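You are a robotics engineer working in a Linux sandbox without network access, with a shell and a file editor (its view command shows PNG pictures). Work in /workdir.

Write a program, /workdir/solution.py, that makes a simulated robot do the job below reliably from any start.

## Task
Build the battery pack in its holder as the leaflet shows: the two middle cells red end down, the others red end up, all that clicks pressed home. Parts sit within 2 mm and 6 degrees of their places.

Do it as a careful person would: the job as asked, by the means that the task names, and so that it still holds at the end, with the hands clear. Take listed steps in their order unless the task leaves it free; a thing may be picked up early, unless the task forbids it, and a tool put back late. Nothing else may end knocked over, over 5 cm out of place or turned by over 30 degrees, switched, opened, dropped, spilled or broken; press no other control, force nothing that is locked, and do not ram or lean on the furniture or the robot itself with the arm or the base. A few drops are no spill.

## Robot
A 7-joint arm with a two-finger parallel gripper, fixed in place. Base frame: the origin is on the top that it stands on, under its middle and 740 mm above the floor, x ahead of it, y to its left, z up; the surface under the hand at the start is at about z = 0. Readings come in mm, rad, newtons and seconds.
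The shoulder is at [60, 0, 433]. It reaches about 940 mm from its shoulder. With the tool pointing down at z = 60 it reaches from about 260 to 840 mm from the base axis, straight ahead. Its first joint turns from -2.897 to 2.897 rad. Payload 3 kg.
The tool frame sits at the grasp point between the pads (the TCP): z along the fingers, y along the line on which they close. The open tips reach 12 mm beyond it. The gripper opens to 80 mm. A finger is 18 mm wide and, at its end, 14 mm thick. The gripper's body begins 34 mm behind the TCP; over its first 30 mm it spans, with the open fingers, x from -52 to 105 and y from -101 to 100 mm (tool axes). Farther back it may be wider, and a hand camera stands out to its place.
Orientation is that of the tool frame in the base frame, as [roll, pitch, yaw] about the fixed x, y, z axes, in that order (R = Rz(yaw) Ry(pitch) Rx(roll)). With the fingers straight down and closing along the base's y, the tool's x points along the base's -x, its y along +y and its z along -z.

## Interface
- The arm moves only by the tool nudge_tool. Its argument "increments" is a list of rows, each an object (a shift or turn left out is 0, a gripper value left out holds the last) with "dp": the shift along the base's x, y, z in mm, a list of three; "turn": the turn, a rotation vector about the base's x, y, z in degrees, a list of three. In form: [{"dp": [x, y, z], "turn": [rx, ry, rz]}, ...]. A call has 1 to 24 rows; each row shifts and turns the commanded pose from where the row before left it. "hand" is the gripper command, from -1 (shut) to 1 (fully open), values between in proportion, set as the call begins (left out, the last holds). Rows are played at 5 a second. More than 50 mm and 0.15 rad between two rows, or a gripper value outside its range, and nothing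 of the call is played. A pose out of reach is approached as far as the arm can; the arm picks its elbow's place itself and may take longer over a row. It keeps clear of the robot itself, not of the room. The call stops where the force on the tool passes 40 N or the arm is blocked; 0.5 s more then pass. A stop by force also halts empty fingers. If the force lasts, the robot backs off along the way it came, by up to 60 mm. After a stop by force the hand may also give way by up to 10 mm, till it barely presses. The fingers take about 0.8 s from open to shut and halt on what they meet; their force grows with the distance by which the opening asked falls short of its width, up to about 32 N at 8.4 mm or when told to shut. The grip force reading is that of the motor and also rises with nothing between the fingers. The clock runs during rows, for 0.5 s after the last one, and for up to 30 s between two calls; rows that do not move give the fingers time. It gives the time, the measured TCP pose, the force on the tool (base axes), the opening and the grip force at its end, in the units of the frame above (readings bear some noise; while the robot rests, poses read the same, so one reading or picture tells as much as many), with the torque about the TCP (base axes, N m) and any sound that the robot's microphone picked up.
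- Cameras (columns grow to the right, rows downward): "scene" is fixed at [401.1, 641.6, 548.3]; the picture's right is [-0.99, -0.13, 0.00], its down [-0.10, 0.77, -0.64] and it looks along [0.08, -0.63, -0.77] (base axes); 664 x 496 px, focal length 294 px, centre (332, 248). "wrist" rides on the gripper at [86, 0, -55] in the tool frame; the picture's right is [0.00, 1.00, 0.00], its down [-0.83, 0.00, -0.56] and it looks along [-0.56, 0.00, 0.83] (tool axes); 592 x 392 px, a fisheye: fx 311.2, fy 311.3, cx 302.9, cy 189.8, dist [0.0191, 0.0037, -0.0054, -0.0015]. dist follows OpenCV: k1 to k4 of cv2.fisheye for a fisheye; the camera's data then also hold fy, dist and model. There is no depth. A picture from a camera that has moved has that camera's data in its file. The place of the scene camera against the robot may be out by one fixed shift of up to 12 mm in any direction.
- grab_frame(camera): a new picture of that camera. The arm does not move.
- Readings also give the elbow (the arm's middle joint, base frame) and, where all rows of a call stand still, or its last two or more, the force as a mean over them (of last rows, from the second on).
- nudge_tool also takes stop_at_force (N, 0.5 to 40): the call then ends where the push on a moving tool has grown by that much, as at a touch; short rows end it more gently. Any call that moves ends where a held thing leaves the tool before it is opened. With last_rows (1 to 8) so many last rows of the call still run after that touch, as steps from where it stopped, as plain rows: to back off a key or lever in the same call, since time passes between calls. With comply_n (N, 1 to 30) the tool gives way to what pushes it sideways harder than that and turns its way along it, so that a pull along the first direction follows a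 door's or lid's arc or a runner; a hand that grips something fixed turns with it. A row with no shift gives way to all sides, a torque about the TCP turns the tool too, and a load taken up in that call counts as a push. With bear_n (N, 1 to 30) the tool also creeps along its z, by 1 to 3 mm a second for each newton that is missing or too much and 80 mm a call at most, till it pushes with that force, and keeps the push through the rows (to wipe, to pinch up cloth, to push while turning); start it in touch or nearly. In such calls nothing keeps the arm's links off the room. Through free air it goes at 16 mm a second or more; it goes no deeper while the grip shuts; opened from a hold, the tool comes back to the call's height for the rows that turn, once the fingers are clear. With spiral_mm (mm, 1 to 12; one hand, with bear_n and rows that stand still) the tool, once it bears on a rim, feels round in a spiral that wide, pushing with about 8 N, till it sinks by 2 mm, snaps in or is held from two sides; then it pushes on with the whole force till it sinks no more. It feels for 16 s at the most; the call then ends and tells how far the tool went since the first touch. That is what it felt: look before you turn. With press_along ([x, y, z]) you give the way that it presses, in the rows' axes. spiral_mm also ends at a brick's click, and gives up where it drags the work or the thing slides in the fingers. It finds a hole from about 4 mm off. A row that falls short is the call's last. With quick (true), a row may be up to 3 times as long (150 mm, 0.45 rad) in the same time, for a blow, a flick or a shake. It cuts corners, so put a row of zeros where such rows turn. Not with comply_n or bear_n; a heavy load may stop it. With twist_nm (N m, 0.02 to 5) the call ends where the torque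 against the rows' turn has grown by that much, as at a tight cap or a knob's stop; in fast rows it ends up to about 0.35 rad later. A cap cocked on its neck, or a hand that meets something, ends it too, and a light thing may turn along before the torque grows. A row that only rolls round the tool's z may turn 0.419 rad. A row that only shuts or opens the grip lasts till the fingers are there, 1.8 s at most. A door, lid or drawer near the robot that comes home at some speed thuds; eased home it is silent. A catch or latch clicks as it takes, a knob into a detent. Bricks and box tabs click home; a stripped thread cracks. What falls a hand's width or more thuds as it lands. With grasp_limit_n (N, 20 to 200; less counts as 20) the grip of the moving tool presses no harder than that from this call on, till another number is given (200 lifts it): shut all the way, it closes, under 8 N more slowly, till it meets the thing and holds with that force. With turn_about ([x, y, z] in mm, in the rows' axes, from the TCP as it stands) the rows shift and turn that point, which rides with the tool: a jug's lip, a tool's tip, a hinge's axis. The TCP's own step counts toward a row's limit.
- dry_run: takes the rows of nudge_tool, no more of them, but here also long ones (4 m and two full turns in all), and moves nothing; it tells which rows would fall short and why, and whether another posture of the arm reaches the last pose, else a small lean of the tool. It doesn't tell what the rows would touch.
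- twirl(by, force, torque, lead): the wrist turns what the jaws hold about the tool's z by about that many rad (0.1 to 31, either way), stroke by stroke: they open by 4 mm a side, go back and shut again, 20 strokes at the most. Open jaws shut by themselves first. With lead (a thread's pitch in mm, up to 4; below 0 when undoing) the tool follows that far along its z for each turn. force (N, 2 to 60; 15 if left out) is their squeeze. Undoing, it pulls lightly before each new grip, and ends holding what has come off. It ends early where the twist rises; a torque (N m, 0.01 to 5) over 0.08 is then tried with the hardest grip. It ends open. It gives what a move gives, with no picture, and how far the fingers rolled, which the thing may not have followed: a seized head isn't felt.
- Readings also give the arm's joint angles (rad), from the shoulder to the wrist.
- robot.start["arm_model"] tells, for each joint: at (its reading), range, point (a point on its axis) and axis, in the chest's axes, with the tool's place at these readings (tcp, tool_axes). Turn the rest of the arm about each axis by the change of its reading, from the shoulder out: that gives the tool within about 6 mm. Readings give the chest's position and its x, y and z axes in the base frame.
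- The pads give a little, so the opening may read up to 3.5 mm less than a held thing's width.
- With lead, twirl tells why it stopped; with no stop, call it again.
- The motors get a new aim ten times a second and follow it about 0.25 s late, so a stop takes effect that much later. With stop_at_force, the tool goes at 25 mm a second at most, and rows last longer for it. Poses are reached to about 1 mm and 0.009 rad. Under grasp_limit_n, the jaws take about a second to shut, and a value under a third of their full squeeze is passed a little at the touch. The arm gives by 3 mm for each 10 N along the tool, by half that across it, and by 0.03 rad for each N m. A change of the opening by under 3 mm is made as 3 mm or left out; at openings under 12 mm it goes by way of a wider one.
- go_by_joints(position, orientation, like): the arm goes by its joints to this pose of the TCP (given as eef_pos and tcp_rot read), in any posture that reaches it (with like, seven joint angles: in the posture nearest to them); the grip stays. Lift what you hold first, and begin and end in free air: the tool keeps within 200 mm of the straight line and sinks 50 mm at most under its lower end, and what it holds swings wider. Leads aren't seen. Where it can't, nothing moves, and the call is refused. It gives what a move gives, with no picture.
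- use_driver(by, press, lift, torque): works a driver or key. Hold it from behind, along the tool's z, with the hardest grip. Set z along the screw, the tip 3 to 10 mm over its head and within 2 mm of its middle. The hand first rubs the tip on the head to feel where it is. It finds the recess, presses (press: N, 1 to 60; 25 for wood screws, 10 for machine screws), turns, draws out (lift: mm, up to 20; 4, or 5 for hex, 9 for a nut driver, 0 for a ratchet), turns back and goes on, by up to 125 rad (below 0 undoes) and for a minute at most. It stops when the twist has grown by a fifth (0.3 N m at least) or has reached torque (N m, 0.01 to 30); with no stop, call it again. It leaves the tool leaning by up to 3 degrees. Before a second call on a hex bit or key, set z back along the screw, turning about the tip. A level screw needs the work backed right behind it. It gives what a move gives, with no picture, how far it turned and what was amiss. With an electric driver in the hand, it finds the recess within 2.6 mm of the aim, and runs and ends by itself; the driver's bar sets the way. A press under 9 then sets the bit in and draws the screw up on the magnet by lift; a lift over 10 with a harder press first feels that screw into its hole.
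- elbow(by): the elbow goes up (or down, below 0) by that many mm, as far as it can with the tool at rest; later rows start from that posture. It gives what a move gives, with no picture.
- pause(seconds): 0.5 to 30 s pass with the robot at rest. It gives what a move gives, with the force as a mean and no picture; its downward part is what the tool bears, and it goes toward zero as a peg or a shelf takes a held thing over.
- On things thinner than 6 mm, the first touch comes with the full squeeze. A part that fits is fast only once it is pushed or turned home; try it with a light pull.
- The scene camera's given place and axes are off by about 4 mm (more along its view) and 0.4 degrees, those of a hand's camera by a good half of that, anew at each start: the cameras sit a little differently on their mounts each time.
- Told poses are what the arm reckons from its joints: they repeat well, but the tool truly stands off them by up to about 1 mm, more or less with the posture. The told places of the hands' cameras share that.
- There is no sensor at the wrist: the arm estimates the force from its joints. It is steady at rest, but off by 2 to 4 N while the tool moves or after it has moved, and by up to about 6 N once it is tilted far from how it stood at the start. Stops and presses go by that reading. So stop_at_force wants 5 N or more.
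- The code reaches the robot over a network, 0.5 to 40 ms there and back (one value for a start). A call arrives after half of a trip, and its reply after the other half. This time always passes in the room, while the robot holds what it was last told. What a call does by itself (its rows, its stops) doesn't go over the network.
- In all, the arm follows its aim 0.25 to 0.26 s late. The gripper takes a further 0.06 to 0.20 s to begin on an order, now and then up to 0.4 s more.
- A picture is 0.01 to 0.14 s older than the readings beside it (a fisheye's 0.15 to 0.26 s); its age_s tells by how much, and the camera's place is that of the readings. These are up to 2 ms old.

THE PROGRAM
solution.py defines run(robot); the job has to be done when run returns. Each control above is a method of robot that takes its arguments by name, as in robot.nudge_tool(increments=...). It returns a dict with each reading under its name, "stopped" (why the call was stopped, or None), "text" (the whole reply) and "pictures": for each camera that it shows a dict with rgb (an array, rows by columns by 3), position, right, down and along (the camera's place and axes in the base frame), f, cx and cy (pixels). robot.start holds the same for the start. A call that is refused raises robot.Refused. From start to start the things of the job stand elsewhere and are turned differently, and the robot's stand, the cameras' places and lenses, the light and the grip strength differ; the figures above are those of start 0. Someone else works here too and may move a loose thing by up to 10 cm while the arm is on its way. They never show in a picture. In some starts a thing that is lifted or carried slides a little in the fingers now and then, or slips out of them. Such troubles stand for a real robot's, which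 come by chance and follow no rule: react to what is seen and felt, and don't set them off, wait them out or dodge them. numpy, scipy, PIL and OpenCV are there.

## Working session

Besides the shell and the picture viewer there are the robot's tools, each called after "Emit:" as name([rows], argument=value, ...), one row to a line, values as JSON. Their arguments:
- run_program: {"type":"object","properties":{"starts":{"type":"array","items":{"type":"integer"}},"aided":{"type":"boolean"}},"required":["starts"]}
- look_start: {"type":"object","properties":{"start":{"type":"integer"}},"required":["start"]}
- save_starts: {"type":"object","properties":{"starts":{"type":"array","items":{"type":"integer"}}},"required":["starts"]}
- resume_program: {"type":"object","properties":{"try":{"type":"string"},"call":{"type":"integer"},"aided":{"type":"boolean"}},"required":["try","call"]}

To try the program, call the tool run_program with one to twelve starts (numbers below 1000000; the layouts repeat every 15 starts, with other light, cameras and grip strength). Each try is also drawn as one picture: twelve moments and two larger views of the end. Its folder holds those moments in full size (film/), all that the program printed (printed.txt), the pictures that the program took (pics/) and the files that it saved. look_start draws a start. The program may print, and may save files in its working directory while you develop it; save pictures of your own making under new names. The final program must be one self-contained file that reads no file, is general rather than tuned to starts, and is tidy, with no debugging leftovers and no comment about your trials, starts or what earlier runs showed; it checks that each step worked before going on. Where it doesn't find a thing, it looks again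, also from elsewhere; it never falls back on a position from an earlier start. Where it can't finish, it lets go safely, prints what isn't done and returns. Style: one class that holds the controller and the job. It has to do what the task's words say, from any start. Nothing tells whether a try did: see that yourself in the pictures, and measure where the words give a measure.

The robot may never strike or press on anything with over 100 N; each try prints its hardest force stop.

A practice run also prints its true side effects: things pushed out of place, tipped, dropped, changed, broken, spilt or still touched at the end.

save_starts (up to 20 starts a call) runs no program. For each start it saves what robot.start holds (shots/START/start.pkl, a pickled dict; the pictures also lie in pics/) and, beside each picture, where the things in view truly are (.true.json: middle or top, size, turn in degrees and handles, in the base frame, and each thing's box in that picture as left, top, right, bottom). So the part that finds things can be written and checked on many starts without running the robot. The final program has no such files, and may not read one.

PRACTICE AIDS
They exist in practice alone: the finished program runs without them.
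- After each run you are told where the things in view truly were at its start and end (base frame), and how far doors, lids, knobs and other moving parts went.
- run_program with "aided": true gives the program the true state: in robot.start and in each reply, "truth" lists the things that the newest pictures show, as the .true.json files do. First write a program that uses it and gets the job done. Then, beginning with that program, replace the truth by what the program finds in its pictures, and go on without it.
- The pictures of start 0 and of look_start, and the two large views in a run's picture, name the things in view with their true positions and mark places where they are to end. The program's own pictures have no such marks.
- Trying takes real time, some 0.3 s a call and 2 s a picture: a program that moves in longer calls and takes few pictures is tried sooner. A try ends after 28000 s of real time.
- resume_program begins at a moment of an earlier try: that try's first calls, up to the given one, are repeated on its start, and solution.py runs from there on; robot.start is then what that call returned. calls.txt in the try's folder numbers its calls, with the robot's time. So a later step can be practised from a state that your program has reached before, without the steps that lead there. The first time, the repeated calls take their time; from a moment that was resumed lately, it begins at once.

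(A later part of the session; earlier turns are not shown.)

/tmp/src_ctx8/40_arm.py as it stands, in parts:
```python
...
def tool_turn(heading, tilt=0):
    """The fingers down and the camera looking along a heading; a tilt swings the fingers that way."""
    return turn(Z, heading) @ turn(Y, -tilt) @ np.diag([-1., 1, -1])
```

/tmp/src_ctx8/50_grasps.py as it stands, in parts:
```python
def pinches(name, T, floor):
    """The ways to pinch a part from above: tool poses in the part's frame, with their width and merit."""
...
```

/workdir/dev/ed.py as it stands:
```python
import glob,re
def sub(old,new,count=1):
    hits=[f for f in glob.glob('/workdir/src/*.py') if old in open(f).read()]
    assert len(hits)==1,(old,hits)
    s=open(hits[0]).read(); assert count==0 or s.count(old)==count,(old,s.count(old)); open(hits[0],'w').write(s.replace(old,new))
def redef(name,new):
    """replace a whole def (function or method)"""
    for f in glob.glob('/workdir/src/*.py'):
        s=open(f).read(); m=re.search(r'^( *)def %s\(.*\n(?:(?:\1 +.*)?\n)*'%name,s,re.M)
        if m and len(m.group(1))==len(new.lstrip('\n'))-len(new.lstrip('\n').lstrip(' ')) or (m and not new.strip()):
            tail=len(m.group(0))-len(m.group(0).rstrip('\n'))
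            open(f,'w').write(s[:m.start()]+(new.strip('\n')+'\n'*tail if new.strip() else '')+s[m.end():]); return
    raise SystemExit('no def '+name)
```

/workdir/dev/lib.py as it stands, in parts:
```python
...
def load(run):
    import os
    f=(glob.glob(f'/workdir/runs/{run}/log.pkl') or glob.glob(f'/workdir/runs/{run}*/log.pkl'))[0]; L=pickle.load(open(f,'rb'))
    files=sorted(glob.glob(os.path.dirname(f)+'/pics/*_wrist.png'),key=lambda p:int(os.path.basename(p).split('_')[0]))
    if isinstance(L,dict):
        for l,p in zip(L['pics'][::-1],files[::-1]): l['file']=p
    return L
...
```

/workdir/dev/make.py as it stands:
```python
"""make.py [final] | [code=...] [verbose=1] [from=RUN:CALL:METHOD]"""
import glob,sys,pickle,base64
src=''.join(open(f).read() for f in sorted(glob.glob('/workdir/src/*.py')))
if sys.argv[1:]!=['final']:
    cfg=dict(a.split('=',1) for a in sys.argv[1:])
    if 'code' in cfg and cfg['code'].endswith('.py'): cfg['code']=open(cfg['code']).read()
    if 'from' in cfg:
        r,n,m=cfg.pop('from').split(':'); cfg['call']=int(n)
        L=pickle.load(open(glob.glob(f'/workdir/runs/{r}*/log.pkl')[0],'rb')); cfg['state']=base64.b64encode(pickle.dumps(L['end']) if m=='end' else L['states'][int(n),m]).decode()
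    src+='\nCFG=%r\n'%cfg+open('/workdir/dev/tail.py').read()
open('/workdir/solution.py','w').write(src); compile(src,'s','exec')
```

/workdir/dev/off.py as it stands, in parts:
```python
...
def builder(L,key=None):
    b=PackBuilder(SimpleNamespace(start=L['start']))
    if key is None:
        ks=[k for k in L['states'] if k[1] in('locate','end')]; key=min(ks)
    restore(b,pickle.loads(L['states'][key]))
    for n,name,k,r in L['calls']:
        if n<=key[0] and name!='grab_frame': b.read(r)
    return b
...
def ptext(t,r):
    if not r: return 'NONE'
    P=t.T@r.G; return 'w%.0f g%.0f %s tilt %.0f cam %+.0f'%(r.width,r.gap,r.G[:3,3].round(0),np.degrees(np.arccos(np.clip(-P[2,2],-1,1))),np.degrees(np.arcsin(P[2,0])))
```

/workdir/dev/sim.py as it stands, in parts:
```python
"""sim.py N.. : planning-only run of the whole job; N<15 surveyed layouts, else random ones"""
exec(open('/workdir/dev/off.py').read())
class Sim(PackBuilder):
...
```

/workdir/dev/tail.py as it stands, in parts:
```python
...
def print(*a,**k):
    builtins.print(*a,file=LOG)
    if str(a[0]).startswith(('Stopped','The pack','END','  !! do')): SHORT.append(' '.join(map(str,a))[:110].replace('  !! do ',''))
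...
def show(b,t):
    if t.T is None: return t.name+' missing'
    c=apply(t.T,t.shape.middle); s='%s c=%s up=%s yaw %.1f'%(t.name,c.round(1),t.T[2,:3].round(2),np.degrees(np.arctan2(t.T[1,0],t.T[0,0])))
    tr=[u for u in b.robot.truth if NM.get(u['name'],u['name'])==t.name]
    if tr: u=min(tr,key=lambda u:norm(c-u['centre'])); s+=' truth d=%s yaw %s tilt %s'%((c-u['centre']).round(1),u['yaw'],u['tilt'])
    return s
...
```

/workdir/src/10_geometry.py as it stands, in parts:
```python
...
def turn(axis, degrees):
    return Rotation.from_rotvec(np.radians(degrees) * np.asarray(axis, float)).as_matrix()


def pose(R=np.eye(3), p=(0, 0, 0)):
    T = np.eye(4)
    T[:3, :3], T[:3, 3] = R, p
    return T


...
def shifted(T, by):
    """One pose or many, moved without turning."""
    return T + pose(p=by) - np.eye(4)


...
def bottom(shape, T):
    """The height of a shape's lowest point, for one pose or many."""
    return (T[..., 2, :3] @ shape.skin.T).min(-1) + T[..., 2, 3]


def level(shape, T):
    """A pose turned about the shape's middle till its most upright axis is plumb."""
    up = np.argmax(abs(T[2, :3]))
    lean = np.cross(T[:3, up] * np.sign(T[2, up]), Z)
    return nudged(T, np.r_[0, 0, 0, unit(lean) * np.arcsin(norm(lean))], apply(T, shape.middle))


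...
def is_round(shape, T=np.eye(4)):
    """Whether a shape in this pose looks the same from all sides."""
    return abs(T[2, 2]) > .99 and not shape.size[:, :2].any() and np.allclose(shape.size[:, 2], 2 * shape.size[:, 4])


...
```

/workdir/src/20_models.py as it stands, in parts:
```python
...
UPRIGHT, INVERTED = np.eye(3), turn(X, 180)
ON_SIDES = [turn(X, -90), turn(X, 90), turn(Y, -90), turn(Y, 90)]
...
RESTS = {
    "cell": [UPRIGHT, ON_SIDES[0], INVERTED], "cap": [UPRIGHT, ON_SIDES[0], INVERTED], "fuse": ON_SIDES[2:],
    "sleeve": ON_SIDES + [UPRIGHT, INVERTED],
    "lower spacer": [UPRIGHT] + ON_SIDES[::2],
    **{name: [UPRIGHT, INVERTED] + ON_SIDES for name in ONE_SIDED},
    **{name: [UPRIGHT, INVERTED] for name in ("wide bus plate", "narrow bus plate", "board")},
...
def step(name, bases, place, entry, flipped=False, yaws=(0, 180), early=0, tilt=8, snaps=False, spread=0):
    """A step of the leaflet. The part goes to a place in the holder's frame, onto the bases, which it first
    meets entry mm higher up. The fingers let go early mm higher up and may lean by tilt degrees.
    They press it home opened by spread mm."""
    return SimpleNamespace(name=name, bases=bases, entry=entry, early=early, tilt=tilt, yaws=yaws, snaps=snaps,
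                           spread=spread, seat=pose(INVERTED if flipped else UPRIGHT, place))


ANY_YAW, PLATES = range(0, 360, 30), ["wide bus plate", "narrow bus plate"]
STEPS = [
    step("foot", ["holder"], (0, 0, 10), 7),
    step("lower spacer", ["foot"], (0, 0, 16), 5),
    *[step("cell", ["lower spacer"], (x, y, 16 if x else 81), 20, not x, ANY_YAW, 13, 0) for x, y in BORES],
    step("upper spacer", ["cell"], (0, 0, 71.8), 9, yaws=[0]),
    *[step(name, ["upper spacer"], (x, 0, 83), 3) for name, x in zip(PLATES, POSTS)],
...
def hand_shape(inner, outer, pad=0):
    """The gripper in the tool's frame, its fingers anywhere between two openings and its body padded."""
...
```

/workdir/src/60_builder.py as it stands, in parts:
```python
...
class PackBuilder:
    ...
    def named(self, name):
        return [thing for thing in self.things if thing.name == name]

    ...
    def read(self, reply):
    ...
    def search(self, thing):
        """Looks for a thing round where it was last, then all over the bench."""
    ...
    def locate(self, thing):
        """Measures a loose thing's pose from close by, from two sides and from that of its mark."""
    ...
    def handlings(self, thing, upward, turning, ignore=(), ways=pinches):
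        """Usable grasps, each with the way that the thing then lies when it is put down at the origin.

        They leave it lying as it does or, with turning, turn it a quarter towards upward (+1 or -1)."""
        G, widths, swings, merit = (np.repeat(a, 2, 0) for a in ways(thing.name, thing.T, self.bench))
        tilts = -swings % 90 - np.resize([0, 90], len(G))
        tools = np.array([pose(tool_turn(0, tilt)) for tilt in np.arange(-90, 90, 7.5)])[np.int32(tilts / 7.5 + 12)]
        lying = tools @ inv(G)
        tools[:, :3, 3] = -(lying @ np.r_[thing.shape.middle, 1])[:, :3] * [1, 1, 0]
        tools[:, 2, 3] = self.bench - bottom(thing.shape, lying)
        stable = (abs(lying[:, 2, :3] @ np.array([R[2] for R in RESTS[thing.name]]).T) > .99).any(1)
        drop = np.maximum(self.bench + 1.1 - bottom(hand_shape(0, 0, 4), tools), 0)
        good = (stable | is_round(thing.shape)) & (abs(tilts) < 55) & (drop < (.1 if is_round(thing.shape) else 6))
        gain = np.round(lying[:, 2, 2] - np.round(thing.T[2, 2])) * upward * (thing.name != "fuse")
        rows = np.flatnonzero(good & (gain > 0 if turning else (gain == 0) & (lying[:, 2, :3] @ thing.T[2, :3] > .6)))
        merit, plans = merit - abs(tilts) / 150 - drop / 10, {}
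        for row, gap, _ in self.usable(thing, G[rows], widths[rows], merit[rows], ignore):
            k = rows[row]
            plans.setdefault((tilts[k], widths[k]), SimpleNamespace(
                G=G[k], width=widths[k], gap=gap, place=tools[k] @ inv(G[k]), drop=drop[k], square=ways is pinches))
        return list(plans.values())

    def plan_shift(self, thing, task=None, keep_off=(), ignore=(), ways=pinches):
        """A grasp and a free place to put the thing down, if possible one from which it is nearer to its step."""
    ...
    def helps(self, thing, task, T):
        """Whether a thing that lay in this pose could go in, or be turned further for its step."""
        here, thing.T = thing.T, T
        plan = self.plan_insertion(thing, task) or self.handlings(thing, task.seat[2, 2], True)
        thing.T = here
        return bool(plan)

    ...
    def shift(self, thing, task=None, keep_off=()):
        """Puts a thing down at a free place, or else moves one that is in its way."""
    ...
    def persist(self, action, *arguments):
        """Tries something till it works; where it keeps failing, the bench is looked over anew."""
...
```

```bash
cd /workdir; cat > /tmp/h.py <<'E'
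exec(open('/workdir/dev/off.py').read())
L=load('034_start82'); b=builder(L,max(k for k in L['states'] if k[1]=='end')); t=b.named('cap')[0]
t.T[:2,3]=[520,-260]
for R in UPRIGHT,turn(Z,0)@ON_SIDES[0],turn(Z,70)@ON_SIDES[0]:
    t.T=pose(R,t.T[:3,3]); t.T=shifted(t.T,Z*(b.bench-bottom(t.shape,t.T)))
    G,widths,swings,merit=(np.repeat(a,2,0) for a in pinches('cap',t.T,b.bench))
    tilts=-swings%90-np.resize([0,90],len(G))
    tools=np.array([pose(tool_turn(0,tilt)) for tilt in np.arange(-90,90,7.5)])[np.int32(tilts/7.5+12)]
    lying=tools@inv(G); tools[:,2,3]=b.bench-bottom(t.shape,lying)
    drop=np.maximum(b.bench+1.1-bottom(hand_shape(0,0,4),tools),0)
    gain=np.round(lying[:,2,2]-np.round(t.T[2,2])); P=t.T@G
    low=bottom(hand_shape(0,0,4),P)-b.bench; cam=np.degrees(np.arcsin(P[:,2,0])).round()
    print('rest',t.T[2,:3].round())
    for tl in np.unique(tilts):
        for c in np.unique(cam):
            k=(tilts==tl)&(cam==c)&(gain!=0)&(abs(tilts)<61)&(low>1)
            if k.any(): j=np.flatnonzero(k)[drop[k].argmin()]; print('  pick cam',c,'put tilt',tl,'n',k.sum(),'min drop %.1f'%drop[j],'w',widths[j],'merit %.2f'%merit[j],'low %.1f'%low[j])
E
timeout 200 python /tmp/h.py | head -60
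```

```text
rest [0. 0. 1.]
  pick cam -30.0 put tilt -60.0 n 216 min drop 10.8 w 15.8 merit 2.63 low 1.3
  pick cam 45.0 put tilt 45.0 n 96 min drop 21.2 w 15.8 merit 1.99 low 1.2
  pick cam 38.0 put tilt 52.5 n 168 min drop 34.5 w 15.8 merit 1.45 low 1.2
  pick cam 30.0 put tilt 60.0 n 216 min drop 50.7 w 15.8 merit 2.63 low 1.3
rest [ 0. -1.  0.]
  pick cam -30.0 put tilt -60.0 n 36 min drop 11.4 w 15.8 merit 2.64 low 1.2
  pick cam 45.0 put tilt 45.0 n 18 min drop 21.9 w 15.8 merit 2.15 low 1.2
  pick cam 37.0 put tilt 52.5 n 18 min drop 35.2 w 15.8 merit 1.52 low 1.2
  pick cam 38.0 put tilt 52.5 n 18 min drop 35.2 w 15.8 merit 1.52 low 1.2
  pick cam 30.0 put tilt 60.0 n 36 min drop 51.3 w 15.8 merit 2.64 low 1.2
rest [ 0. -1.  0.]
  pick cam -30.0 put tilt -60.0 n 36 min drop 11.4 w 15.8 merit 2.64 low 1.2
  pick cam 45.0 put tilt 45.0 n 18 min drop 21.9 w 15.8 merit 2.15 low 1.2
  pick cam 37.0 put tilt 52.5 n 18 min drop 35.2 w 15.8 merit 1.52 low 1.2
  pick cam 38.0 put tilt 52.5 n 18 min drop 35.2 w 15.8 merit 1.52 low 1.2
  pick cam 30.0 put tilt 60.0 n 36 min drop 51.3 w 15.8 merit 2.64 low 1.2
```

```bash
cd /workdir; cat > /tmp/e.py <<'E'
exec(open('/workdir/dev/ed.py').read())
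sub('''        They leave it lying as it does or, with turning, turn it a quarter towards upward (+1 or -1)."""''',
'''        They leave it lying as it does or, with turning, turn it a quarter towards upward (+1 or -1).
        The hand has no room to turn a small part all the way: that tips the last 15 degrees when it is let go."""''')
sub('''        tilts = -swings % 90 - np.resize([0, 90], len(G))
''','''        tilts = -swings % 90 - np.resize([0, 90], len(G))
        tilts -= 15 * np.sign(tilts) * (turning and thing.shape.radius < 20)
''')
sub('''for R in RESTS[thing.name]]).T) > .99).any(1)''','''for R in RESTS[thing.name]]).T) > .95).any(1)''')
sub('''(drop < (.1 if is_round(thing.shape) else 6))''','''(drop < (.1 if thing.name == "cell" else 6))''')
sub('''        here, thing.T = thing.T, T
''','''        here, flat = thing.T, T if abs(T[2, :3]).max() > .99 or abs(T[2, 2]) < .1 else level(thing.shape, T)
        thing.T = shifted(flat, Z * (bottom(thing.shape, T) - bottom(thing.shape, flat)))
''')
E
python /tmp/e.py; cat > /tmp/h.py <<'E'
exec(open('/workdir/dev/off.py').read())
L=load('034_start82'); b=builder(L,max(k for k in L['states'] if k[1]=='end'))
for name,task in ('cap',STEPS[-1]),('indicator',STEPS[-4]):
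  t=b.named(name)[0]; keep=t.T
  for R in [turn(Z,y)@r for r in RESTS[name][1:] for y in (10,100)]:
    t.T=pose(R,[420,-270,0]); t.T=shifted(t.T,Z*(b.bench-bottom(t.shape,t.T))); t0=time.time()
    p=b.plan_shift(t,task)
    print(name,t.T[2,:3].round(),ptext(t,p),p and (p.place[:3,3].round(),p.place[2,:3].round(2),round(p.drop,1)),'%.0fs'%(time.time()-t0),flush=True)
  t.T=keep
E
timeout 400 python /tmp/h.py
```

```text
cap [ 0. -1.  0.] w16 g6 [  0. -10.  13.] tilt 22 cam -22 (array([359., -57.,   5.]), array([ 0.  , -0.26,  0.97]), np.float64(3.3)) 4s
cap [ 0. -1.  0.] w16 g6 [  0. -11.  10.] tilt 22 cam -22 (array([374., -88.,   8.]), array([ 0.  , -0.26,  0.97]), np.float64(5.7)) 3s
cap [ 0.  0. -1.] w16 g6 [ 7.  4. -5.] tilt 22 cam -22 (array([404., -85.,  11.]), array([ 0.84,  0.48, -0.26]), np.float64(0.8)) 2s
cap [ 0.  0. -1.] w16 g6 [-4.  7. -5.] tilt 22 cam -22 (array([388., -69.,  11.]), array([-0.48,  0.84, -0.26]), np.float64(0.8)) 2s
indicator [ 0.  0. -1.] w12 g6 [ 0. -4. -4.] tilt 22 cam -22 (array([393., -67.,  15.]), array([ 0.  , -0.97, -0.26]), np.float64(0.2)) 2s
indicator [ 0.  0. -1.] w12 g6 [ 0. -4. -4.] tilt 22 cam -22 (array([377., -67.,  15.]), array([ 0.  , -0.97, -0.26]), np.float64(0.2)) 2s
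indicator [ 0. -1.  0.] w12 g6 [ 0. -6. 13.] tilt 22 cam -22 (array([375., -72.,   6.]), array([ 0.  , -0.26,  0.97]), np.float64(3.0)) 2s
indicator [ 0. -1.  0.] w12 g6 [  0. -10.  11.] tilt 22 cam -22 (array([390., -72.,   6.]), array([ 0.  , -0.26,  0.97]), np.float64(3.5)) 3s
indicator [0. 1. 0.] w12 g6 [0. 6. 7.] tilt 0 cam -0 (array([373., -80.,  11.]), array([ 0.,  1., -0.]), np.float64(0.0)) 4s
indicator [0. 1. 0.] w12 g6 [ 0. 14. 14.] tilt 37 cam +37 (array([373., -56.,   8.]), array([0.  , 0.26, 0.97]), np.float64(5.4)) 2s
indicator [1. 0. 0.] w23 g6 [12. -0. 12.] tilt 22 cam -22 (array([375., -56.,   5.]), array([ 0.26, -0.  ,  0.97]), np.float64(3.5)) 1s
indicator [1. 0. 0.] w23 g6 [10. -0.  7.] tilt 0 cam -0 (array([389., -80.,   6.]), array([ 1., -0., -0.]), np.float64(0.0)) 2s
indicator [-1.  0.  0.] w14 g6 [-9.  0.  7.] tilt 0 cam +0 (array([383., -87.,   6.]), array([-1.,  0.,  0.]), np.float64(0.0)) 1s
indicator [-1.  0.  0.] w23 g6 [-11.   0.  12.] tilt 22 cam -22 (array([390., -72.,   6.]), array([-0.26,  0.  ,  0.97]), np.float64(4.4)) 2s
```

```bash
cd /workdir; cat > /tmp/e.py <<'E'
exec(open('/workdir/dev/ed.py').read())
sub('''T if abs(T[2, :3]).max() > .99 or abs(T[2, 2]) < .1 else level(thing.shape, T)''','''level(thing.shape, T)''')
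E
python /tmp/e.py; cat > /tmp/code.py <<'E'
b.persist(b.find_holder); b.persist(b.survey)
def go(t,task):
    b.search(t); b.locate(t); print('CAP',show(b,t))
    if task: b.shift(t,task)
for name,up in ('cap',STEPS[-1]),('indicator',STEPS[-4]):
    t=b.named(name)[0]; down=step(name,['lid'],(0,0,127),4.5,True,ANY_YAW)
    for task,want in (down,-1),(up,1):
        for k in range(4):
            b.persist(go,t,task); b.persist(b.locate,t)
            if t.T[2,2]*want>.9: break
    b.persist(go,t,None)
E
python dev/make.py code=/tmp/code.py cap=700 secs=1700
```

```text
(no output)
```

Emit:
run_program(starts=[75,80,82,85], aided=true)

```text
start 75: the program ran to its end; ended at 850 s after 543 calls; force stops 0; side effects: none; picture: runs/035_start75/film.png
truly, at the start (base frame, mm): pack foot middle [352.0, 339.0, 6.0], turned -97.0 degrees; lower cell spacer middle [408.0, 38.0, 10.0], turned 15.0 degrees; lithium cell middle [862.0, 174.0, 33.0], turned -168.0 degrees; lithium cell middle [786.0, -3.0, 33.0], turned 28.0 degrees; lithium cell middle [777.0, 173.0, 37.0], turned 146.0 degrees; lithium cell middle [615.0, 65.0, 33.0], turned 169.0 degrees; lithium cell middle [432.0, 339.0, 33.0], turned 39.0 degrees; lithium cell middle [747.0, 43.0, 33.0], turned -130.0 degrees; upper cell spacer middle [131.0, 317.0, 7.0], turned -93.0 degrees; wide bus plate middle [573.0, 369.0, 8.0], turned -78.0 degrees; narrow bus plate middle [488.0, 106.0, 8.0], turned 104.0 degrees; insulating plate middle [814.0, 277.0, 18.0], turned 174.0 degrees; protection board middle [472.0, 197.0, 14.0], turned 32.0 degrees; red fuse middle [566.0, 278.0, 3.0], turned 165.0 degrees; charge indicator middle [704.0, 35.0, 7.0], turned -36.0 degrees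; pack sleeve middle [225.0, 161.0, 28.0], turned 151.0 degrees
truly, at the end (base frame, mm): pack foot middle [352.0, 339.0, 6.0], turned -97.0 degrees; lower cell spacer middle [408.0, 38.0, 10.0], turned 15.0 degrees; lithium cell middle [862.0, 174.0, 33.0], turned -168.0 degrees; lithium cell middle [786.0, -3.0, 33.0], turned 28.0 degrees; lithium cell middle [777.0, 173.0, 37.0], turned 146.0 degrees; lithium cell middle [615.0, 65.0, 33.0], turned 169.0 degrees; lithium cell middle [432.0, 339.0, 33.0], turned 39.0 degrees; lithium cell middle [747.0, 43.0, 33.0], turned -130.0 degrees; upper cell spacer middle [131.0, 317.0, 7.0], turned -93.0 degrees; wide bus plate middle [573.0, 369.0, 8.0], turned -78.0 degrees; narrow bus plate middle [488.0, 106.0, 8.0], turned 104.0 degrees; insulating plate middle [814.0, 277.0, 18.0], turned 174.0 degrees; protection board middle [472.0, 197.0, 14.0], turned 32.0 degrees; red fuse middle [566.0, 278.0, 3.0], turned 165.0 degrees; charge indicator middle [214.0, 293.0, 7.0], turned -32.0 degrees; pack sleeve middle [225.0, 161.0, 28.0], turned 151.0 degrees
END calls 543 real 725 wait 488 sim 850

start 80: the program ran to its end; ended at 928 s after 611 calls; force stops 0; side effects: none; picture: runs/035_start80/film.png
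truly, at the start (base frame, mm): pack foot middle [680.0, -171.0, 6.0], turned 169.0 degrees; lower cell spacer middle [413.0, -155.0, 10.0], turned -54.0 degrees; lithium cell middle [761.0, -466.0, 33.0], turned -99.0 degrees; lithium cell middle [499.0, -453.0, 33.0], turned -106.0 degrees; lithium cell middle [647.0, -313.0, 33.0], turned 130.0 degrees; lithium cell middle [549.0, -530.0, 33.0], turned -129.0 degrees; lithium cell middle [581.0, -196.0, 33.0], turned 107.0 degrees; lithium cell middle [383.0, -267.0, 33.0], turned -73.0 degrees; upper cell spacer middle [283.0, 95.0, 7.0], turned 139.0 degrees; wide bus plate middle [231.0, -140.0, 8.0], turned -46.0 degrees; narrow bus plate middle [539.0, -88.0, 8.0], turned 18.0 degrees; insulating plate middle [815.0, -351.0, 18.0], turned 135.0 degrees; protection board middle [465.0, -357.0, 5.0], turned 16.0 degrees; red fuse middle [468.0, -226.0, 13.0], turned 113.0 degrees; charge indicator middle [658.0, -553.0, 7.0], turned 179.0 degrees; pack sleeve middle [272.0, -58.0, 28.0], turned 155.0 degrees
truly, at the end (base frame, mm): pack foot middle [680.0, -171.0, 6.0], turned 169.0 degrees; lower cell spacer middle [413.0, -155.0, 10.0], turned -54.0 degrees; lithium cell middle [761.0, -466.0, 33.0], turned -99.0 degrees; lithium cell middle [499.0, -453.0, 33.0], turned -106.0 degrees; lithium cell middle [647.0, -313.0, 33.0], turned 130.0 degrees; lithium cell middle [549.0, -530.0, 33.0], turned -129.0 degrees; lithium cell middle [581.0, -196.0, 33.0], turned 107.0 degrees; lithium cell middle [383.0, -267.0, 33.0], turned -73.0 degrees; upper cell spacer middle [283.0, 95.0, 7.0], turned 139.0 degrees; wide bus plate middle [231.0, -140.0, 8.0], turned -46.0 degrees; narrow bus plate middle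 [539.0, -88.0, 8.0], turned 18.0 degrees; insulating plate middle [815.0, -351.0, 18.0], turned 135.0 degrees; protection board middle [465.0, -357.0, 5.0], turned 16.0 degrees; red fuse middle [468.0, -226.0, 13.0], turned 113.0 degrees; charge indicator middle [368.0, -341.0, 7.0], turned -49.0 degrees; pack sleeve middle [272.0, -58.0, 28.0], turned 155.0 degrees
END calls 611 real 792 wait 537 sim 928

start 82: the program ran to its end; ended at 825 s after 532 calls; force stops 0; side effects: none; picture: runs/035_start82/film.png
truly, at the start (base frame, mm): pack foot middle [550.0, 51.0, 6.0], turned -93.0 degrees; lower cell spacer middle [242.0, 16.0, 10.0], turned -53.0 degrees; lithium cell middle [818.0, -131.0, 33.0], turned -51.0 degrees; lithium cell middle [907.0, -96.0, 33.0], turned 129.0 degrees; lithium cell middle [707.0, -160.0, 37.0], turned 140.0 degrees; lithium cell middle [701.0, -212.0, 37.0], turned 150.0 degrees; lithium cell middle [542.0, -239.0, 33.0], turned -124.0 degrees; lithium cell middle [738.0, -284.0, 33.0], turned 61.0 degrees; upper cell spacer middle [137.0, -205.0, 7.0], turned 50.0 degrees; wide bus plate middle [439.0, -194.0, 8.0], turned 114.0 degrees; narrow bus plate middle [442.0, 45.0, 8.0], turned -46.0 degrees; insulating plate middle [809.0, -40.0, 18.0], turned -180.0 degrees; protection board middle [579.0, 39.0, 16.0], turned -169.0 degrees; red fuse middle [551.0, -145.0, 13.0], turned -93.0 degrees; charge indicator middle [452.0, -47.0, 7.0], turned 103.0 degrees; pack sleeve middle [260.0, -154.0, 28.0], turned -174.0 degrees
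truly, at the end (base frame, mm): pack foot middle [550.0, 51.0, 6.0], turned -93.0 degrees; lower cell spacer middle [242.0, 16.0, 10.0], turned -53.0 degrees; lithium cell middle [818.0, -131.0, 33.0], turned -51.0 degrees; lithium cell middle [907.0, -96.0, 33.0], turned 129.0 degrees; lithium cell middle [707.0, -160.0, 37.0], turned 140.0 degrees; lithium cell middle [701.0, -212.0, 37.0], turned 150.0 degrees; lithium cell middle [542.0, -239.0, 33.0], turned -124.0 degrees; lithium cell middle [738.0, -284.0, 33.0], turned 61.0 degrees; upper cell spacer middle [137.0, -205.0, 7.0], turned 50.0 degrees; wide bus plate middle [439.0, -194.0, 8.0], turned 114.0 degrees; narrow bus plate middle [442.0, 45.0, 8.0], turned -46.0 degrees; insulating plate middle [809.0, -40.0, 18.0], turned -180.0 degrees; protection board middle [579.0, 39.0, 16.0], turned -169.0 degrees; red fuse middle [551.0, -145.0, 13.0], turned -93.0 degrees; charge indicator middle [423.0, -56.0, 7.0], turned 172.0 degrees; pack sleeve middle [260.0, -154.0, 28.0], turned -174.0 degrees
END calls 532 real 712 wait 494 sim 825

start 85: the program ran to its end; ended at 547 s after 342 calls; force stops 0; side effects: none; picture: runs/035_start85/film.png
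truly, at the start (base frame, mm): pack foot middle [334.0, -330.0, 6.0], turned -136.0 degrees; lower cell spacer middle [579.0, -423.0, 10.0], turned -23.0 degrees; lithium cell middle [296.0, -105.0, 37.0], turned -4.0 degrees; lithium cell middle [372.0, 55.0, 33.0], turned 130.0 degrees; lithium cell middle [336.0, -132.0, 37.0], turned -68.0 degrees; lithium cell middle [365.0, -89.0, 37.0], turned -58.0 degrees; lithium cell middle [225.0, -309.0, 33.0], turned -139.0 degrees; lithium cell middle [558.0, -267.0, 33.0], turned 128.0 degrees; upper cell spacer middle [451.0, -512.0, 7.0], turned 45.0 degrees; wide bus plate middle [466.0, -175.0, 8.0], turned 28.0 degrees; narrow bus plate middle [599.0, -334.0, 8.0], turned 48.0 degrees; insulating plate middle [154.0, -138.0, 18.0], turned -43.0 degrees; protection board middle [330.0, -414.0, 5.0], turned -19.0 degrees; red fuse middle [383.0, -10.0, 3.0], turned 73.0 degrees; charge indicator middle [491.0, -407.0, 7.0], turned -128.0 degrees; pack sleeve middle [721.0, -378.0, 28.0], turned -141.0 degrees
truly, at the end (base frame, mm): pack foot middle [298.0, -295.0, 6.0], turned -133.0 degrees; lower cell spacer middle [579.0, -423.0, 10.0], turned -23.0 degrees; lithium cell middle [296.0, -105.0, 37.0], turned -4.0 degrees; lithium cell middle [372.0, 55.0, 33.0], turned 130.0 degrees; lithium cell middle [336.0, -132.0, 37.0], turned -68.0 degrees; lithium cell middle [365.0, -89.0, 37.0], turned -58.0 degrees; lithium cell middle [225.0, -309.0, 33.0], turned -139.0 degrees; lithium cell middle [558.0, -267.0, 33.0], turned 128.0 degrees; upper cell spacer middle [451.0, -512.0, 7.0], turned 45.0 degrees; wide bus plate middle [466.0, -175.0, 8.0], turned 28.0 degrees; narrow bus plate middle [599.0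, -334.0, 8.0], turned 48.0 degrees; insulating plate middle [154.0, -138.0, 18.0], turned -43.0 degrees; protection board middle [330.0, -414.0, 5.0], turned -19.0 degrees; red fuse middle [383.0, -10.0, 3.0], turned 73.0 degrees; charge indicator middle [631.0, -234.0, 7.0], turned 153.0 degrees; pack sleeve middle [721.0, -378.0, 28.0], turned -141.0 degrees
END calls 342 real 518 wait 322 sim 547
```

```bash
cd /workdir; for s in 75 80 82 85; do echo == $s; grep "^CAP\|!! \|plan_shift\|  locate" runs/035_start$s/log.txt | cut -c1-140; done
```

```text
== 75
  locate@73 cap c=[286.3 263.6   5.6] up=[-0. -0.  1.] yaw -90.0 
CAP cap c=[286.3 263.6   5.6] up=[-0. -0.  1.] yaw -90.0
  plan_shift@81 w 16 gap 6 tcp(part) [ 0.   3.4 17.3] tilt 30 cam -30 -> [282. 304.   9.] up [0. 1. 0.] 
  locate@103 cap c=[265.8 316.8   5.6] up=[ 0. -0. -1.] yaw 56.1 
  locate@117 cap c=[266.  316.5   5.6] up=[-0. -0. -1.] yaw -10.7 
CAP cap c=[266.  316.5   5.6] up=[-0. -0. -1.] yaw -10.7
  plan_shift@125 w 16 gap 6 tcp(part) [ 0.9 -3.3 -6.6] tilt 30 cam -30 -> [244. 360.  11.] up [ 0. -1. -0.] 
  locate@146 cap c=[248.9 357.7   8. ] up=[ 0. -1.  0.] yaw -161.5 [4s]
  locate@170 cap c=[248.8 357.7   8.1] up=[ 0.  1. -0.] yaw -162.3 [5s]
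CAP cap c=[248.8 357.7   8.1] up=[ 0.  1. -0.] yaw -162.3
  plan_shift@186 w 16 gap 6 tcp(part) [ 0.   9.2 10.7] tilt 30 cam -30 -> [231. 291.   4.] up [0. 0. 1.] [4s]
  locate@210 cap c=[230.7 290.8   5.6] up=[-0.  0. -1.] yaw -166.4 
  locate@226 cap c=[230.9 290.9   5.6] up=[-0. -0. -1.] yaw -23.7 
CAP cap c=[230.9 290.9   5.6] up=[-0. -0. -1.] yaw -23.7
  plan_shift@234 w 16 gap 6 tcp(part) [-2.4 -2.4 -6.6] tilt 30 cam -30 -> [244. 344.  11.] up [-1. -1. -0.] 
  locate@255 cap c=[250.7 342.9   8. ] up=[ 0. -1.  0.] yaw -162.5 
  locate@273 cap c=[250.4 343.2   8.1] up=[ 0.  1. -0.] yaw -159.4 
CAP cap c=[250.4 343.2   8.1] up=[ 0.  1. -0.] yaw -159.4
  plan_shift@285 w 16 gap 6 tcp(part) [ 0.   9.2 10.7] tilt 30 cam -30 -> [263. 259.   4.] up [0. 0. 1.] [5s]
  locate@309 cap c=[262.2 259.3   5.6] up=[-0.  0. -1.] yaw -79.3 
  locate@324 cap c=[262.4 259.4   5.7] up=[ 0. -0. -1.] yaw -19.3 
CAP cap c=[262.4 259.4   5.7] up=[ 0. -0. -1.] yaw -19.3
  locate@340 indicator c=[703.9  34.6   7.6] up=[-0.  0.  1.] yaw -36.4 truth d=[-0.1 -0.4  0.6] yaw -36.0 tilt 0 
CAP indicator c=[703.9  34.6   7.6] up=[-0.  0.  1.] yaw -36.4 truth d=[-0.1 -0.4  0.6] yaw -36.0 tilt 0
  plan_shift@347 w 23 gap 6 tcp(part) [-1.6  0.  18.7] tilt 22 cam +22 -> [534.  35.   0.] up [ 0. -0.  1.] [4s]
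  !! pick the indicator is no longer where it was
  locate@360 indicator c=[650.5  41.3   7.6] up=[-0. -0.  1.] yaw 138.4 truth d=[-0.5 -0.7  0.6] yaw -41.0 tilt 0 
CAP indicator c=[650.5  41.3   7.6] up=[-0. -0.  1.] yaw 138.4 truth d=[-0.5 -0.7  0.6] yaw -41.0 tilt 0
  plan_shift@366 w 23 gap 6 tcp(part) [-2.9  0.  21.9] tilt 22 cam -22 -> [283. 303.  12.] up [-1.  0.  0.] 
  locate@385 indicator c=[276.2 306.4   6.3] up=[-1. -0.  0.] yaw 141.7 truth d=[ 0.2 -0.6  0.3] yaw 147.0 tilt 90 
  locate@400 indicator c=[275.9 306.3   6.3] up=[-1.  0.  0.] yaw 159.3 truth d=[-0.1 -0.7  0.3] yaw 147.0 tilt 90 
CAP indicator c=[275.9 306.3   6.3] up=[-1.  0.  0.] yaw 159.3 truth d=[-0.1 -0.7  0.3] yaw 147.0 tilt 90
  plan_shift@408 w 23 gap 6 tcp(part) [-10.4   0.    1. ] tilt 30 cam -30 -> [309. 209.  15.] up [-0.  0. -1.] 
  locate@429 indicator c=[309.5 212.5   7.4] up=[-0. -0. -1.] yaw -96.8 truth d=[ 0.5 -0.5  0.4] yaw 83.0 tilt 180 
  locate@445 indicator c=[309.  212.6   7.6] up=[-0.  0. -1.] yaw -98.6 truth d=[-0.  -0.4  0.6] yaw 83.0 tilt 180 
CAP indicator c=[309.  212.6   7.6] up=[-0.  0. -1.] yaw -98.6 truth d=[-0.  -0.4  0.6] yaw 83.0 tilt 180
  plan_shift@453 w 12 gap 6 tcp(part) [ 0.  -4.4 -3.6] tilt 23 cam -23 -> [272. 311.  15.] up [ 0. -1. -0.] [4s]
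  locate@474 indicator c=[274.3 308.5  11.8] up=[-0. -1. -0.] yaw 57.0 truth d=[-0.7 -0.5 -0.2] yaw 56.0 tilt 90 
  locate@493 indicator c=[274.9 308.   11.8] up=[-0.  1.  0.] yaw 56.3 truth d=[-0.1 -1.  -0.2] yaw 56.0 tilt 90 
CAP indicator c=[274.9 308.   11.8] up=[-0.  1.  0.] yaw 56.3 truth d=[-0.1 -1.  -0.2] yaw 56.0 tilt 90
  plan_shift@500 w 12 gap 6 tcp(part) [ 0.   7.2 11.1] tilt 30 cam -30 -> [215. 292.   4.] up [0. 0. 1.] 
  locate@520 indicator c=[213.9 292.4   7.6] up=[-0. -0.  1.] yaw 147.1 truth d=[-0.1 -0.6  0.6] yaw -32.0 tilt 0 
  locate@536 indicator c=[213.6 292.7   7.7] up=[-0.  0.  1.] yaw -32.3 truth d=[-0.4 -0.3  0.7] yaw -32.0 tilt 0 
CAP indicator c=[213.6 292.7   7.7] up=[-0.  0.  1.] yaw -32.3 truth d=[-0.4 -0.3  0.7] yaw -32.0 tilt 0
== 80
  locate@70 cap c=[ 579.4 -141.2    5. ] up=[0. 0. 1.] yaw -90.2 
CAP cap c=[ 579.4 -141.2    5. ] up=[0. 0. 1.] yaw -90.2
  plan_shift@77 w 16 gap 6 tcp(part) [-5.7 -5.7 16.9] tilt 23 cam -23 -> [501. -51.   8.] up [-1. -1.  0.] [6s]
  locate@98 cap c=[520.4 -22.    7.4] up=[ 0. -1. -0.] yaw -33.8 [4s]
  locate@125 cap c=[520.2 -22.3   7.4] up=[-0. -1. -0.] yaw 146.4 
CAP cap c=[520.2 -22.3   7.4] up=[-0. -1. -0.] yaw 146.4
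  plan_shift@137 w 16 gap 6 tcp(part) [-0.  -9.2  0. ] tilt 30 cam -30 -> [367.  42.  14.] up [-0. -0. -1.] [5s]
  locate@157 cap c=[368.9  44.4   5.1] up=[ 0.  0. -1.] yaw 58.4 truth d=[-0.1  0.4 -0.9] yaw -17.0 tilt 180 
  locate@172 cap c=[369.1  44.1   5. ] up=[ 0. -0. -1.] yaw -60.2 truth d=[ 0.1  0.1 -1. ] yaw -17.0 tilt 180 
CAP cap c=[369.1  44.1   5. ] up=[ 0. -0. -1.] yaw -60.2 truth d=[ 0.1  0.1 -1. ] yaw -17.0 tilt 180
  plan_shift@181 w 16 gap 6 tcp(part) [-2.4 -2.4 -6.6] tilt 30 cam -30 -> [404. 105.  11.] up [-1. -1. -0.] 
  locate@202 cap c=[402.8 102.    7.5] up=[0. 1. 0.] yaw -18.3 [4s]
  locate@227 cap c=[403.  101.7   7.4] up=[ 0. -1.  0.] yaw 161.0 
CAP cap c=[403.  101.7   7.4] up=[ 0. -1.  0.] yaw 161.0
  plan_shift@238 w 16 gap 6 tcp(part) [ 0.  -9.2 10.7] tilt 30 cam -30 -> [ 278. -250.    3.] up [ 0. -0.  1.] 
  !! pick the cap is no longer where it was
  locate@255 cap c=[449.   66.5   5. ] up=[-0. -0. -1.] yaw -90.1 
CAP cap c=[449.   66.5   5. ] up=[-0. -0. -1.] yaw -90.1
  plan_shift@262 w 16 gap 6 tcp(part) [-2.4 -2.4 -6.6] tilt 30 cam -30 -> [404. 105.  11.] up [-1. -1. -0.] 
  locate@283 cap c=[406.7 100.3   7.4] up=[ 0. -1. -0.] yaw -22.8 [6s]
  locate@308 cap c=[406.8 100.4   7.5] up=[-0.  1.  0.] yaw 159.0 [4s]
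CAP cap c=[406.8 100.4   7.5] up=[-0.  1.  0.] yaw 159.0
  plan_shift@327 w 16 gap 6 tcp(part) [ 0.   9.2 10.7] tilt 30 cam -30 -> [380.  56.   3.] up [0. 0. 1.] [6s]
  !! put_down the cap slipped out of the fingers
  locate@347 cap c=[388.5 109.4   7.4] up=[-0. -1. -0.] yaw 166.6 
CAP cap c=[388.5 109.4   7.4] up=[-0. -1. -0.] yaw 166.6
  plan_shift@358 w 16 gap 6 tcp(part) [ 0.  -9.2 10.7] tilt 30 cam -30 -> [ 278. -250.    3.] up [ 0. -0.  1.] 
  locate@385 cap c=[ 278.1 -249.2    5. ] up=[-0.  0.  1.] yaw 83.6 
  locate@401 cap c=[ 277.9 -249.2    5. ] up=[-0.  0.  1.] yaw 179.9 
CAP cap c=[ 277.9 -249.2    5. ] up=[-0.  0.  1.] yaw 179.9
  locate@418 indicator c=[ 657.7 -552.8    6.9] up=[-0. -0.  1.] yaw 179.0 truth d=[-0.3  0.2 -0.1] yaw 179.0 tilt 0 
CAP indicator c=[ 657.7 -552.8    6.9] up=[-0. -0.  1.] yaw 179.0 truth d=[-0.3  0.2 -0.1] yaw 179.0 tilt 0
  plan_shift@424 w 23 gap 6 tcp(part) [ 2.2 -0.  16.7] tilt 30 cam +30 -> [ 402. -398.   -0.] up [ 0. -0.  1.] 
  locate@444 indicator c=[ 403.2 -397.9    6.9] up=[-0. -0.  1.] yaw 174.8 truth d=[ 0.2  0.1 -0.1] yaw -6.0 tilt 0 
  locate@456 indicator c=[ 402.8 -397.9    6.9] up=[-0.  0.  1.] yaw -4.6 truth d=[-0.2  0.1 -0.1] yaw -6.0 tilt 0 
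CAP indicator c=[ 402.8 -397.9    6.9] up=[-0.  0.  1.] yaw -4.6 truth d=[-0.2  0.1 -0.1] yaw -6.0 tilt 0
  plan_shift@462 w 23 gap 6 tcp(part) [ 2.2 -0.  16.7] tilt 30 cam -30 -> [511. -41.   9.] up [ 1. -0.  0.] 
  locate@483 indicator c=[516.3 -34.2   7. ] up=[ 0.9  -0.13 -0.42] yaw -143.5 truth d=[-0.7 -0.2  1. ] yaw 49.0 tilt 90 
  locate@496 indicator c=[516.3 -34.6   5.8] up=[1. 0. 0.] yaw 47.6 truth d=[-0.7 -0.6 -0.2] yaw 49.0 tilt 90 
CAP indicator c=[516.3 -34.6   5.8] up=[1. 0. 0.] yaw 47.6 truth d=[-0.7 -0.6 -0.2] yaw 49.0 tilt 90
  plan_shift@504 w 23 gap 6 tcp(part) [10.3 -0.   1.1] tilt 30 cam -30 -> [ 492. -151.   15.] up [ 0. -0. -1.] [5s]
  locate@524 indicator c=[ 493.9 -147.     6.8] up=[-0.  0. -1.] yaw -103.4 truth d=[-0.1 -0.  -0.2] yaw 77.0 tilt 0 
  locate@538 indicator c=[ 493.9 -147.1    6.7] up=[-0.  0.  1.] yaw 76.9 truth d=[-0.1 -0.1 -0.3] yaw 77.0 tilt 0 
CAP indicator c=[ 493.9 -147.1    6.7] up=[-0.  0.  1.] yaw 76.9 truth d=[-0.1 -0.1 -0.3] yaw 77.0 tilt 0
  plan_shift@545 w 12 gap 6 tcp(part) [ 0.   0.  15.4] tilt 0 cam +0 -> [ 368. -341.   -0.] up [0. 0. 1.] 
  !! put_down the indicator slipped out of the fingers
  locate@565 indicator c=[ 372.9 -337.3    6.9] up=[ 0. -0.  1.] yaw 126.0 truth d=[-0.1 -0.3 -0.1] yaw -54.0 tilt 0 
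CAP indicator c=[ 372.9 -337.3    6.9] up=[ 0. -0.  1.] yaw 126.0 truth d=[-0.1 -0.3 -0.1] yaw -54.0 tilt 0
  plan_shift@571 w 12 gap 6 tcp(part) [-0.  -0.  15.4] tilt 0 cam +0 -> [ 368. -341.   -0.] up [-0. -0.  1.] 
  locate@589 indicator c=[ 368.  -341.     6.8] up=[-0.  0.  1.] yaw 131.2 truth d=[ 0.  -0.  -0.2] yaw -49.0 tilt 0 
  locate@604 indicator c=[ 368. -341.    7.] up=[ 0. -0.  1.] yaw 130.7 truth d=[ 0. -0. -0.] yaw -49.0 tilt 0 
CAP indicator c=[ 368. -341.    7.] up=[ 0. -0.  1.] yaw 130.7 truth d=[ 0. -0. -0.] yaw -49.0 tilt 0
== 82
  locate@70 cap c=[ 411.3 -123.6    5.1] up=[-0. -0.  1.] yaw 179.0 
CAP cap c=[ 411.3 -123.6    5.1] up=[-0. -0.  1.] yaw 179.0
  plan_shift@77 w 16 gap 6 tcp(part) [-3.   1.7 17.3] tilt 30 cam -30 -> [ 443. -103.    8.] up [-1.  0.  0.] 
  locate@100 cap c=[ 425.3 -109.2    5.2] up=[ 0. -0. -1.] yaw -148.6 
  locate@116 cap c=[ 425.3 -109.3    5.2] up=[ 0. -0. -1.] yaw -87.5 
CAP cap c=[ 425.3 -109.3    5.2] up=[ 0. -0. -1.] yaw -87.5
  plan_shift@123 w 16 gap 6 tcp(part) [ 3.  -1.7 -6.6] tilt 30 cam -30 -> [ 434. -124.   11.] up [ 1. -0. -0.] 
  locate@145 cap c=[ 438.  -122.     7.7] up=[-0.  1. -0.] yaw -53.9 [5s]
  locate@171 cap c=[ 437.9 -121.8    7.7] up=[-0.  1. -0.] yaw -54.0 
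CAP cap c=[ 437.9 -121.8    7.7] up=[-0.  1. -0.] yaw -54.0
  plan_shift@183 w 16 gap 6 tcp(part) [ 0.   9.6 12.6] tilt 23 cam -23 -> [357. -56.   5.] up [0. 0. 1.] [4s]
  locate@210 cap c=[357.9 -56.4   5.2] up=[ 0. -0. -1.] yaw 33.5 
  locate@226 cap c=[358.1 -56.4   5.2] up=[ 0. -0. -1.] yaw -47.6 
CAP cap c=[358.1 -56.4   5.2] up=[ 0. -0. -1.] yaw -47.6
  plan_shift@233 w 16 gap 6 tcp(part) [ 3.3 -0.9 -6.6] tilt 30 cam -30 -> [ 420. -132.   11.] up [ 1. -0. -0.] 
  locate@256 cap c=[ 423.1 -135.6    7.8] up=[-0.  1.  0.] yaw 20.4 [4s]
  locate@281 cap c=[ 423.3 -135.8    7.6] up=[-0.  1.  0.] yaw 20.7 
CAP cap c=[ 423.3 -135.8    7.6] up=[-0.  1.  0.] yaw 20.7
  plan_shift@292 w 16 gap 6 tcp(part) [ 0.   9.2 10.7] tilt 30 cam -30 -> [ 375. -104.    3.] up [0. 0. 1.] [4s]
  locate@315 cap c=[ 374.6 -104.2    5.1] up=[-0.  0.  1.] yaw -115.9 
  locate@332 cap c=[ 374.7 -104.2    5.1] up=[-0.  0.  1.] yaw -0.1 
CAP cap c=[ 374.7 -104.2    5.1] up=[-0.  0.  1.] yaw -0.1
  locate@347 indicator c=[452.5 -47.    7.2] up=[-0. -0.  1.] yaw -77.0 truth d=[ 0.5 -0.   0.2] yaw 103.0 tilt 0 
CAP indicator c=[452.5 -47.    7.2] up=[-0. -0.  1.] yaw -77.0 truth d=[ 0.5 -0.   0.2] yaw 103.0 tilt 0
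  plan_shift@354 w 12 gap 6 tcp(part) [ 0.   4.4 17.6] tilt 23 cam -23 -> [437. -96.  11.] up [0. 1. 0.] 
  locate@374 indicator c=[438.9 -86.7  11.3] up=[0. 1. 0.] yaw -4.8 truth d=[-0.1 -0.7 -0.7] yaw -6.0 tilt 90 
  locate@389 indicator c=[438.7 -86.1  11.5] up=[-0.  1.  0.] yaw 173.8 truth d=[-0.3 -0.1 -0.5] yaw -6.0 tilt 90 
CAP indicator c=[438.7 -86.1  11.5] up=[-0.  1.  0.] yaw 173.8 truth d=[-0.3 -0.1 -0.5] yaw -6.0 tilt 90
  plan_shift@397 w 12 gap 6 tcp(part) [ 0.   7.9 -0.9] tilt 45 cam +45 -> [ 375. -283.   16.] up [ 0.  0. -1.] [5s]
  locate@421 indicator c=[ 375.7 -279.1    7.1] up=[ 0.  0. -1.] yaw 176.6 truth d=[-0.3 -0.1  0.1] yaw -3.0 tilt 180 
  locate@436 indicator c=[ 375.6 -279.3    7.1] up=[ 0. -0. -1.] yaw -2.0 truth d=[-0.4 -0.3  0.1] yaw -3.0 tilt 180 
CAP indicator c=[ 375.6 -279.3    7.1] up=[ 0. -0. -1.] yaw -2.0 truth d=[-0.4 -0.3  0.1] yaw -3.0 tilt 180
  plan_shift@443 w 12 gap 6 tcp(part) [ 0.  -4.4 -3.6] tilt 22 cam -22 -> [420. -51.  15.] up [ 0. -1. -0.] 
  locate@463 indicator c=[421.1 -54.6  11.3] up=[-0. -1. -0.] yaw 24.4 truth d=[ 0.1  0.4 -0.7] yaw -159.0 tilt 90 
  locate@482 indicator c=[421.5 -55.1  11.5] up=[ 0. -1. -0.] yaw -158.3 truth d=[ 0.5 -0.1 -0.5] yaw -159.0 tilt 90 
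CAP indicator c=[421.5 -55.1  11.5] up=[ 0. -1. -0.] yaw -158.3 truth d=[ 0.5 -0.1 -0.5] yaw -159.0 tilt 90
  plan_shift@490 w 12 gap 6 tcp(part) [ 0.  -7.2 11.1] tilt 30 cam -30 -> [422. -55.   3.] up [ 0. -0.  1.] 
  locate@511 indicator c=[422.8 -55.9   7.1] up=[ 0. -0.  1.] yaw 171.7 truth d=[-0.2  0.1  0.1] yaw 172.0 tilt 0 
  locate@525 indicator c=[422.8 -55.9   7.2] up=[ 0. -0.  1.] yaw 171.8 truth d=[-0.2  0.1  0.2] yaw 172.0 tilt 0 
CAP indicator c=[422.8 -55.9   7.2] up=[ 0. -0.  1.] yaw 171.8 truth d=[-0.2  0.1  0.2] yaw 172.0 tilt 0
== 85
  locate@73 cap c=[ 527.4 -226.3    5.6] up=[-0. -0.  1.] yaw 179.9 
CAP cap c=[ 527.4 -226.3    5.6] up=[-0. -0.  1.] yaw 179.9
  plan_shift@79 w 16 gap 6 tcp(part) [ 4.  -6.9 16.9] tilt 22 cam -22 -> [ 402. -366.    8.] up [ 0. -1.  0.] 
  locate@101 cap c=[ 416.5 -381.5    5.6] up=[ 0.  0. -1.] yaw 37.1 
  locate@114 cap c=[ 416.7 -381.7    5.6] up=[-0.  0. -1.] yaw 121.6 
CAP cap c=[ 416.7 -381.7    5.6] up=[-0.  0. -1.] yaw 121.6
  plan_shift@120 w 16 gap 6 tcp(part) [-6.4  1.7 -5.5] tilt 45 cam +45 -> [ 323. -250.   11.] up [-1.  0. -0.] [7s]
  locate@143 cap c=[ 325.  -248.3    8.1] up=[-0.  1. -0.] yaw 143.2 
  locate@162 cap c=[ 324.8 -248.6    8. ] up=[-0. -1. -0.] yaw -35.0 
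CAP cap c=[ 324.8 -248.6    8. ] up=[-0. -1. -0.] yaw -35.0
  plan_shift@174 w 16 gap 6 tcp(part) [ 0.  -9.6 12.6] tilt 23 cam -23 -> [ 395. -360.    6.] up [ 0. -0.  1.] [8s]
  locate@198 cap c=[ 394.9 -359.9    5.6] up=[0. 0. 1.] yaw -46.6 
  locate@212 cap c=[ 394.9 -359.9    5.6] up=[-0.  0.  1.] yaw 179.9 
CAP cap c=[ 394.9 -359.9    5.6] up=[-0.  0.  1.] yaw 179.9
  locate@224 indicator c=[ 491.2 -408.1    7.5] up=[ 0. -0.  1.] yaw -127.4 truth d=[ 0.2 -1.1  0.5] yaw -128.0 tilt 0 
CAP indicator c=[ 491.2 -408.1    7.5] up=[ 0. -0.  1.] yaw -127.4 truth d=[ 0.2 -1.1  0.5] yaw -128.0 tilt 0
  plan_shift@230 w 12 gap 6 tcp(part) [ 0.   5.2 19.5] tilt 23 cam -23 -> [ 423. -388.   11.] up [0. 1. 0.] 
  locate@249 indicator c=[ 430.7 -395.1   11.8] up=[-0.  1. -0.] yaw 46.6 truth d=[-0.3 -1.1 -0.2] yaw 47.0 tilt 90 
  locate@262 indicator c=[ 430.5 -394.9   11.8] up=[0. 1. 0.] yaw -135.0 truth d=[-0.5 -0.9 -0.2] yaw 47.0 tilt 90 
CAP indicator c=[ 430.5 -394.9   11.8] up=[0. 1. 0.] yaw -135.0 truth d=[-0.5 -0.9 -0.2] yaw 47.0 tilt 90
  plan_shift@269 w 12 gap 6 tcp(part) [0.  7.2 2.9] tilt 30 cam -30 -> [ 520. -391.   17.] up [ 0.  0. -1.] [9s]
  locate@288 indicator c=[ 517.7 -395.     7.4] up=[ 0. -0. -1.] yaw 147.5 truth d=[-0.3 -1.   0.4] yaw 147.0 tilt 0 
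  locate@300 indicator c=[ 517.7 -394.9    7.5] up=[-0.  0.  1.] yaw -33.6 truth d=[-0.3 -0.9  0.5] yaw 147.0 tilt 0 
CAP indicator c=[ 517.7 -394.9    7.5] up=[-0.  0.  1.] yaw -33.6 truth d=[-0.3 -0.9  0.5] yaw 147.0 tilt 0
  plan_shift@306 w 12 gap 6 tcp(part) [-0.  -0.  15.4] tilt 0 cam -0 -> [ 631. -234.    0.] up [-0. -0.  1.] 
  locate@324 indicator c=[ 630.9 -234.4    7.6] up=[ 0. -0.  1.] yaw 152.1 truth d=[-0.1 -0.4  0.6] yaw 153.0 tilt 0 
  locate@336 indicator c=[ 631.  -234.2    7.5] up=[-0. -0.  1.] yaw 153.2 truth d=[ 0.  -0.2  0.5] yaw 153.0 tilt 0 
CAP indicator c=[ 631.  -234.2    7.5] up=[-0. -0.  1.] yaw 153.2 truth d=[ 0.  -0.2  0.5] yaw 153.0 tilt 0
```

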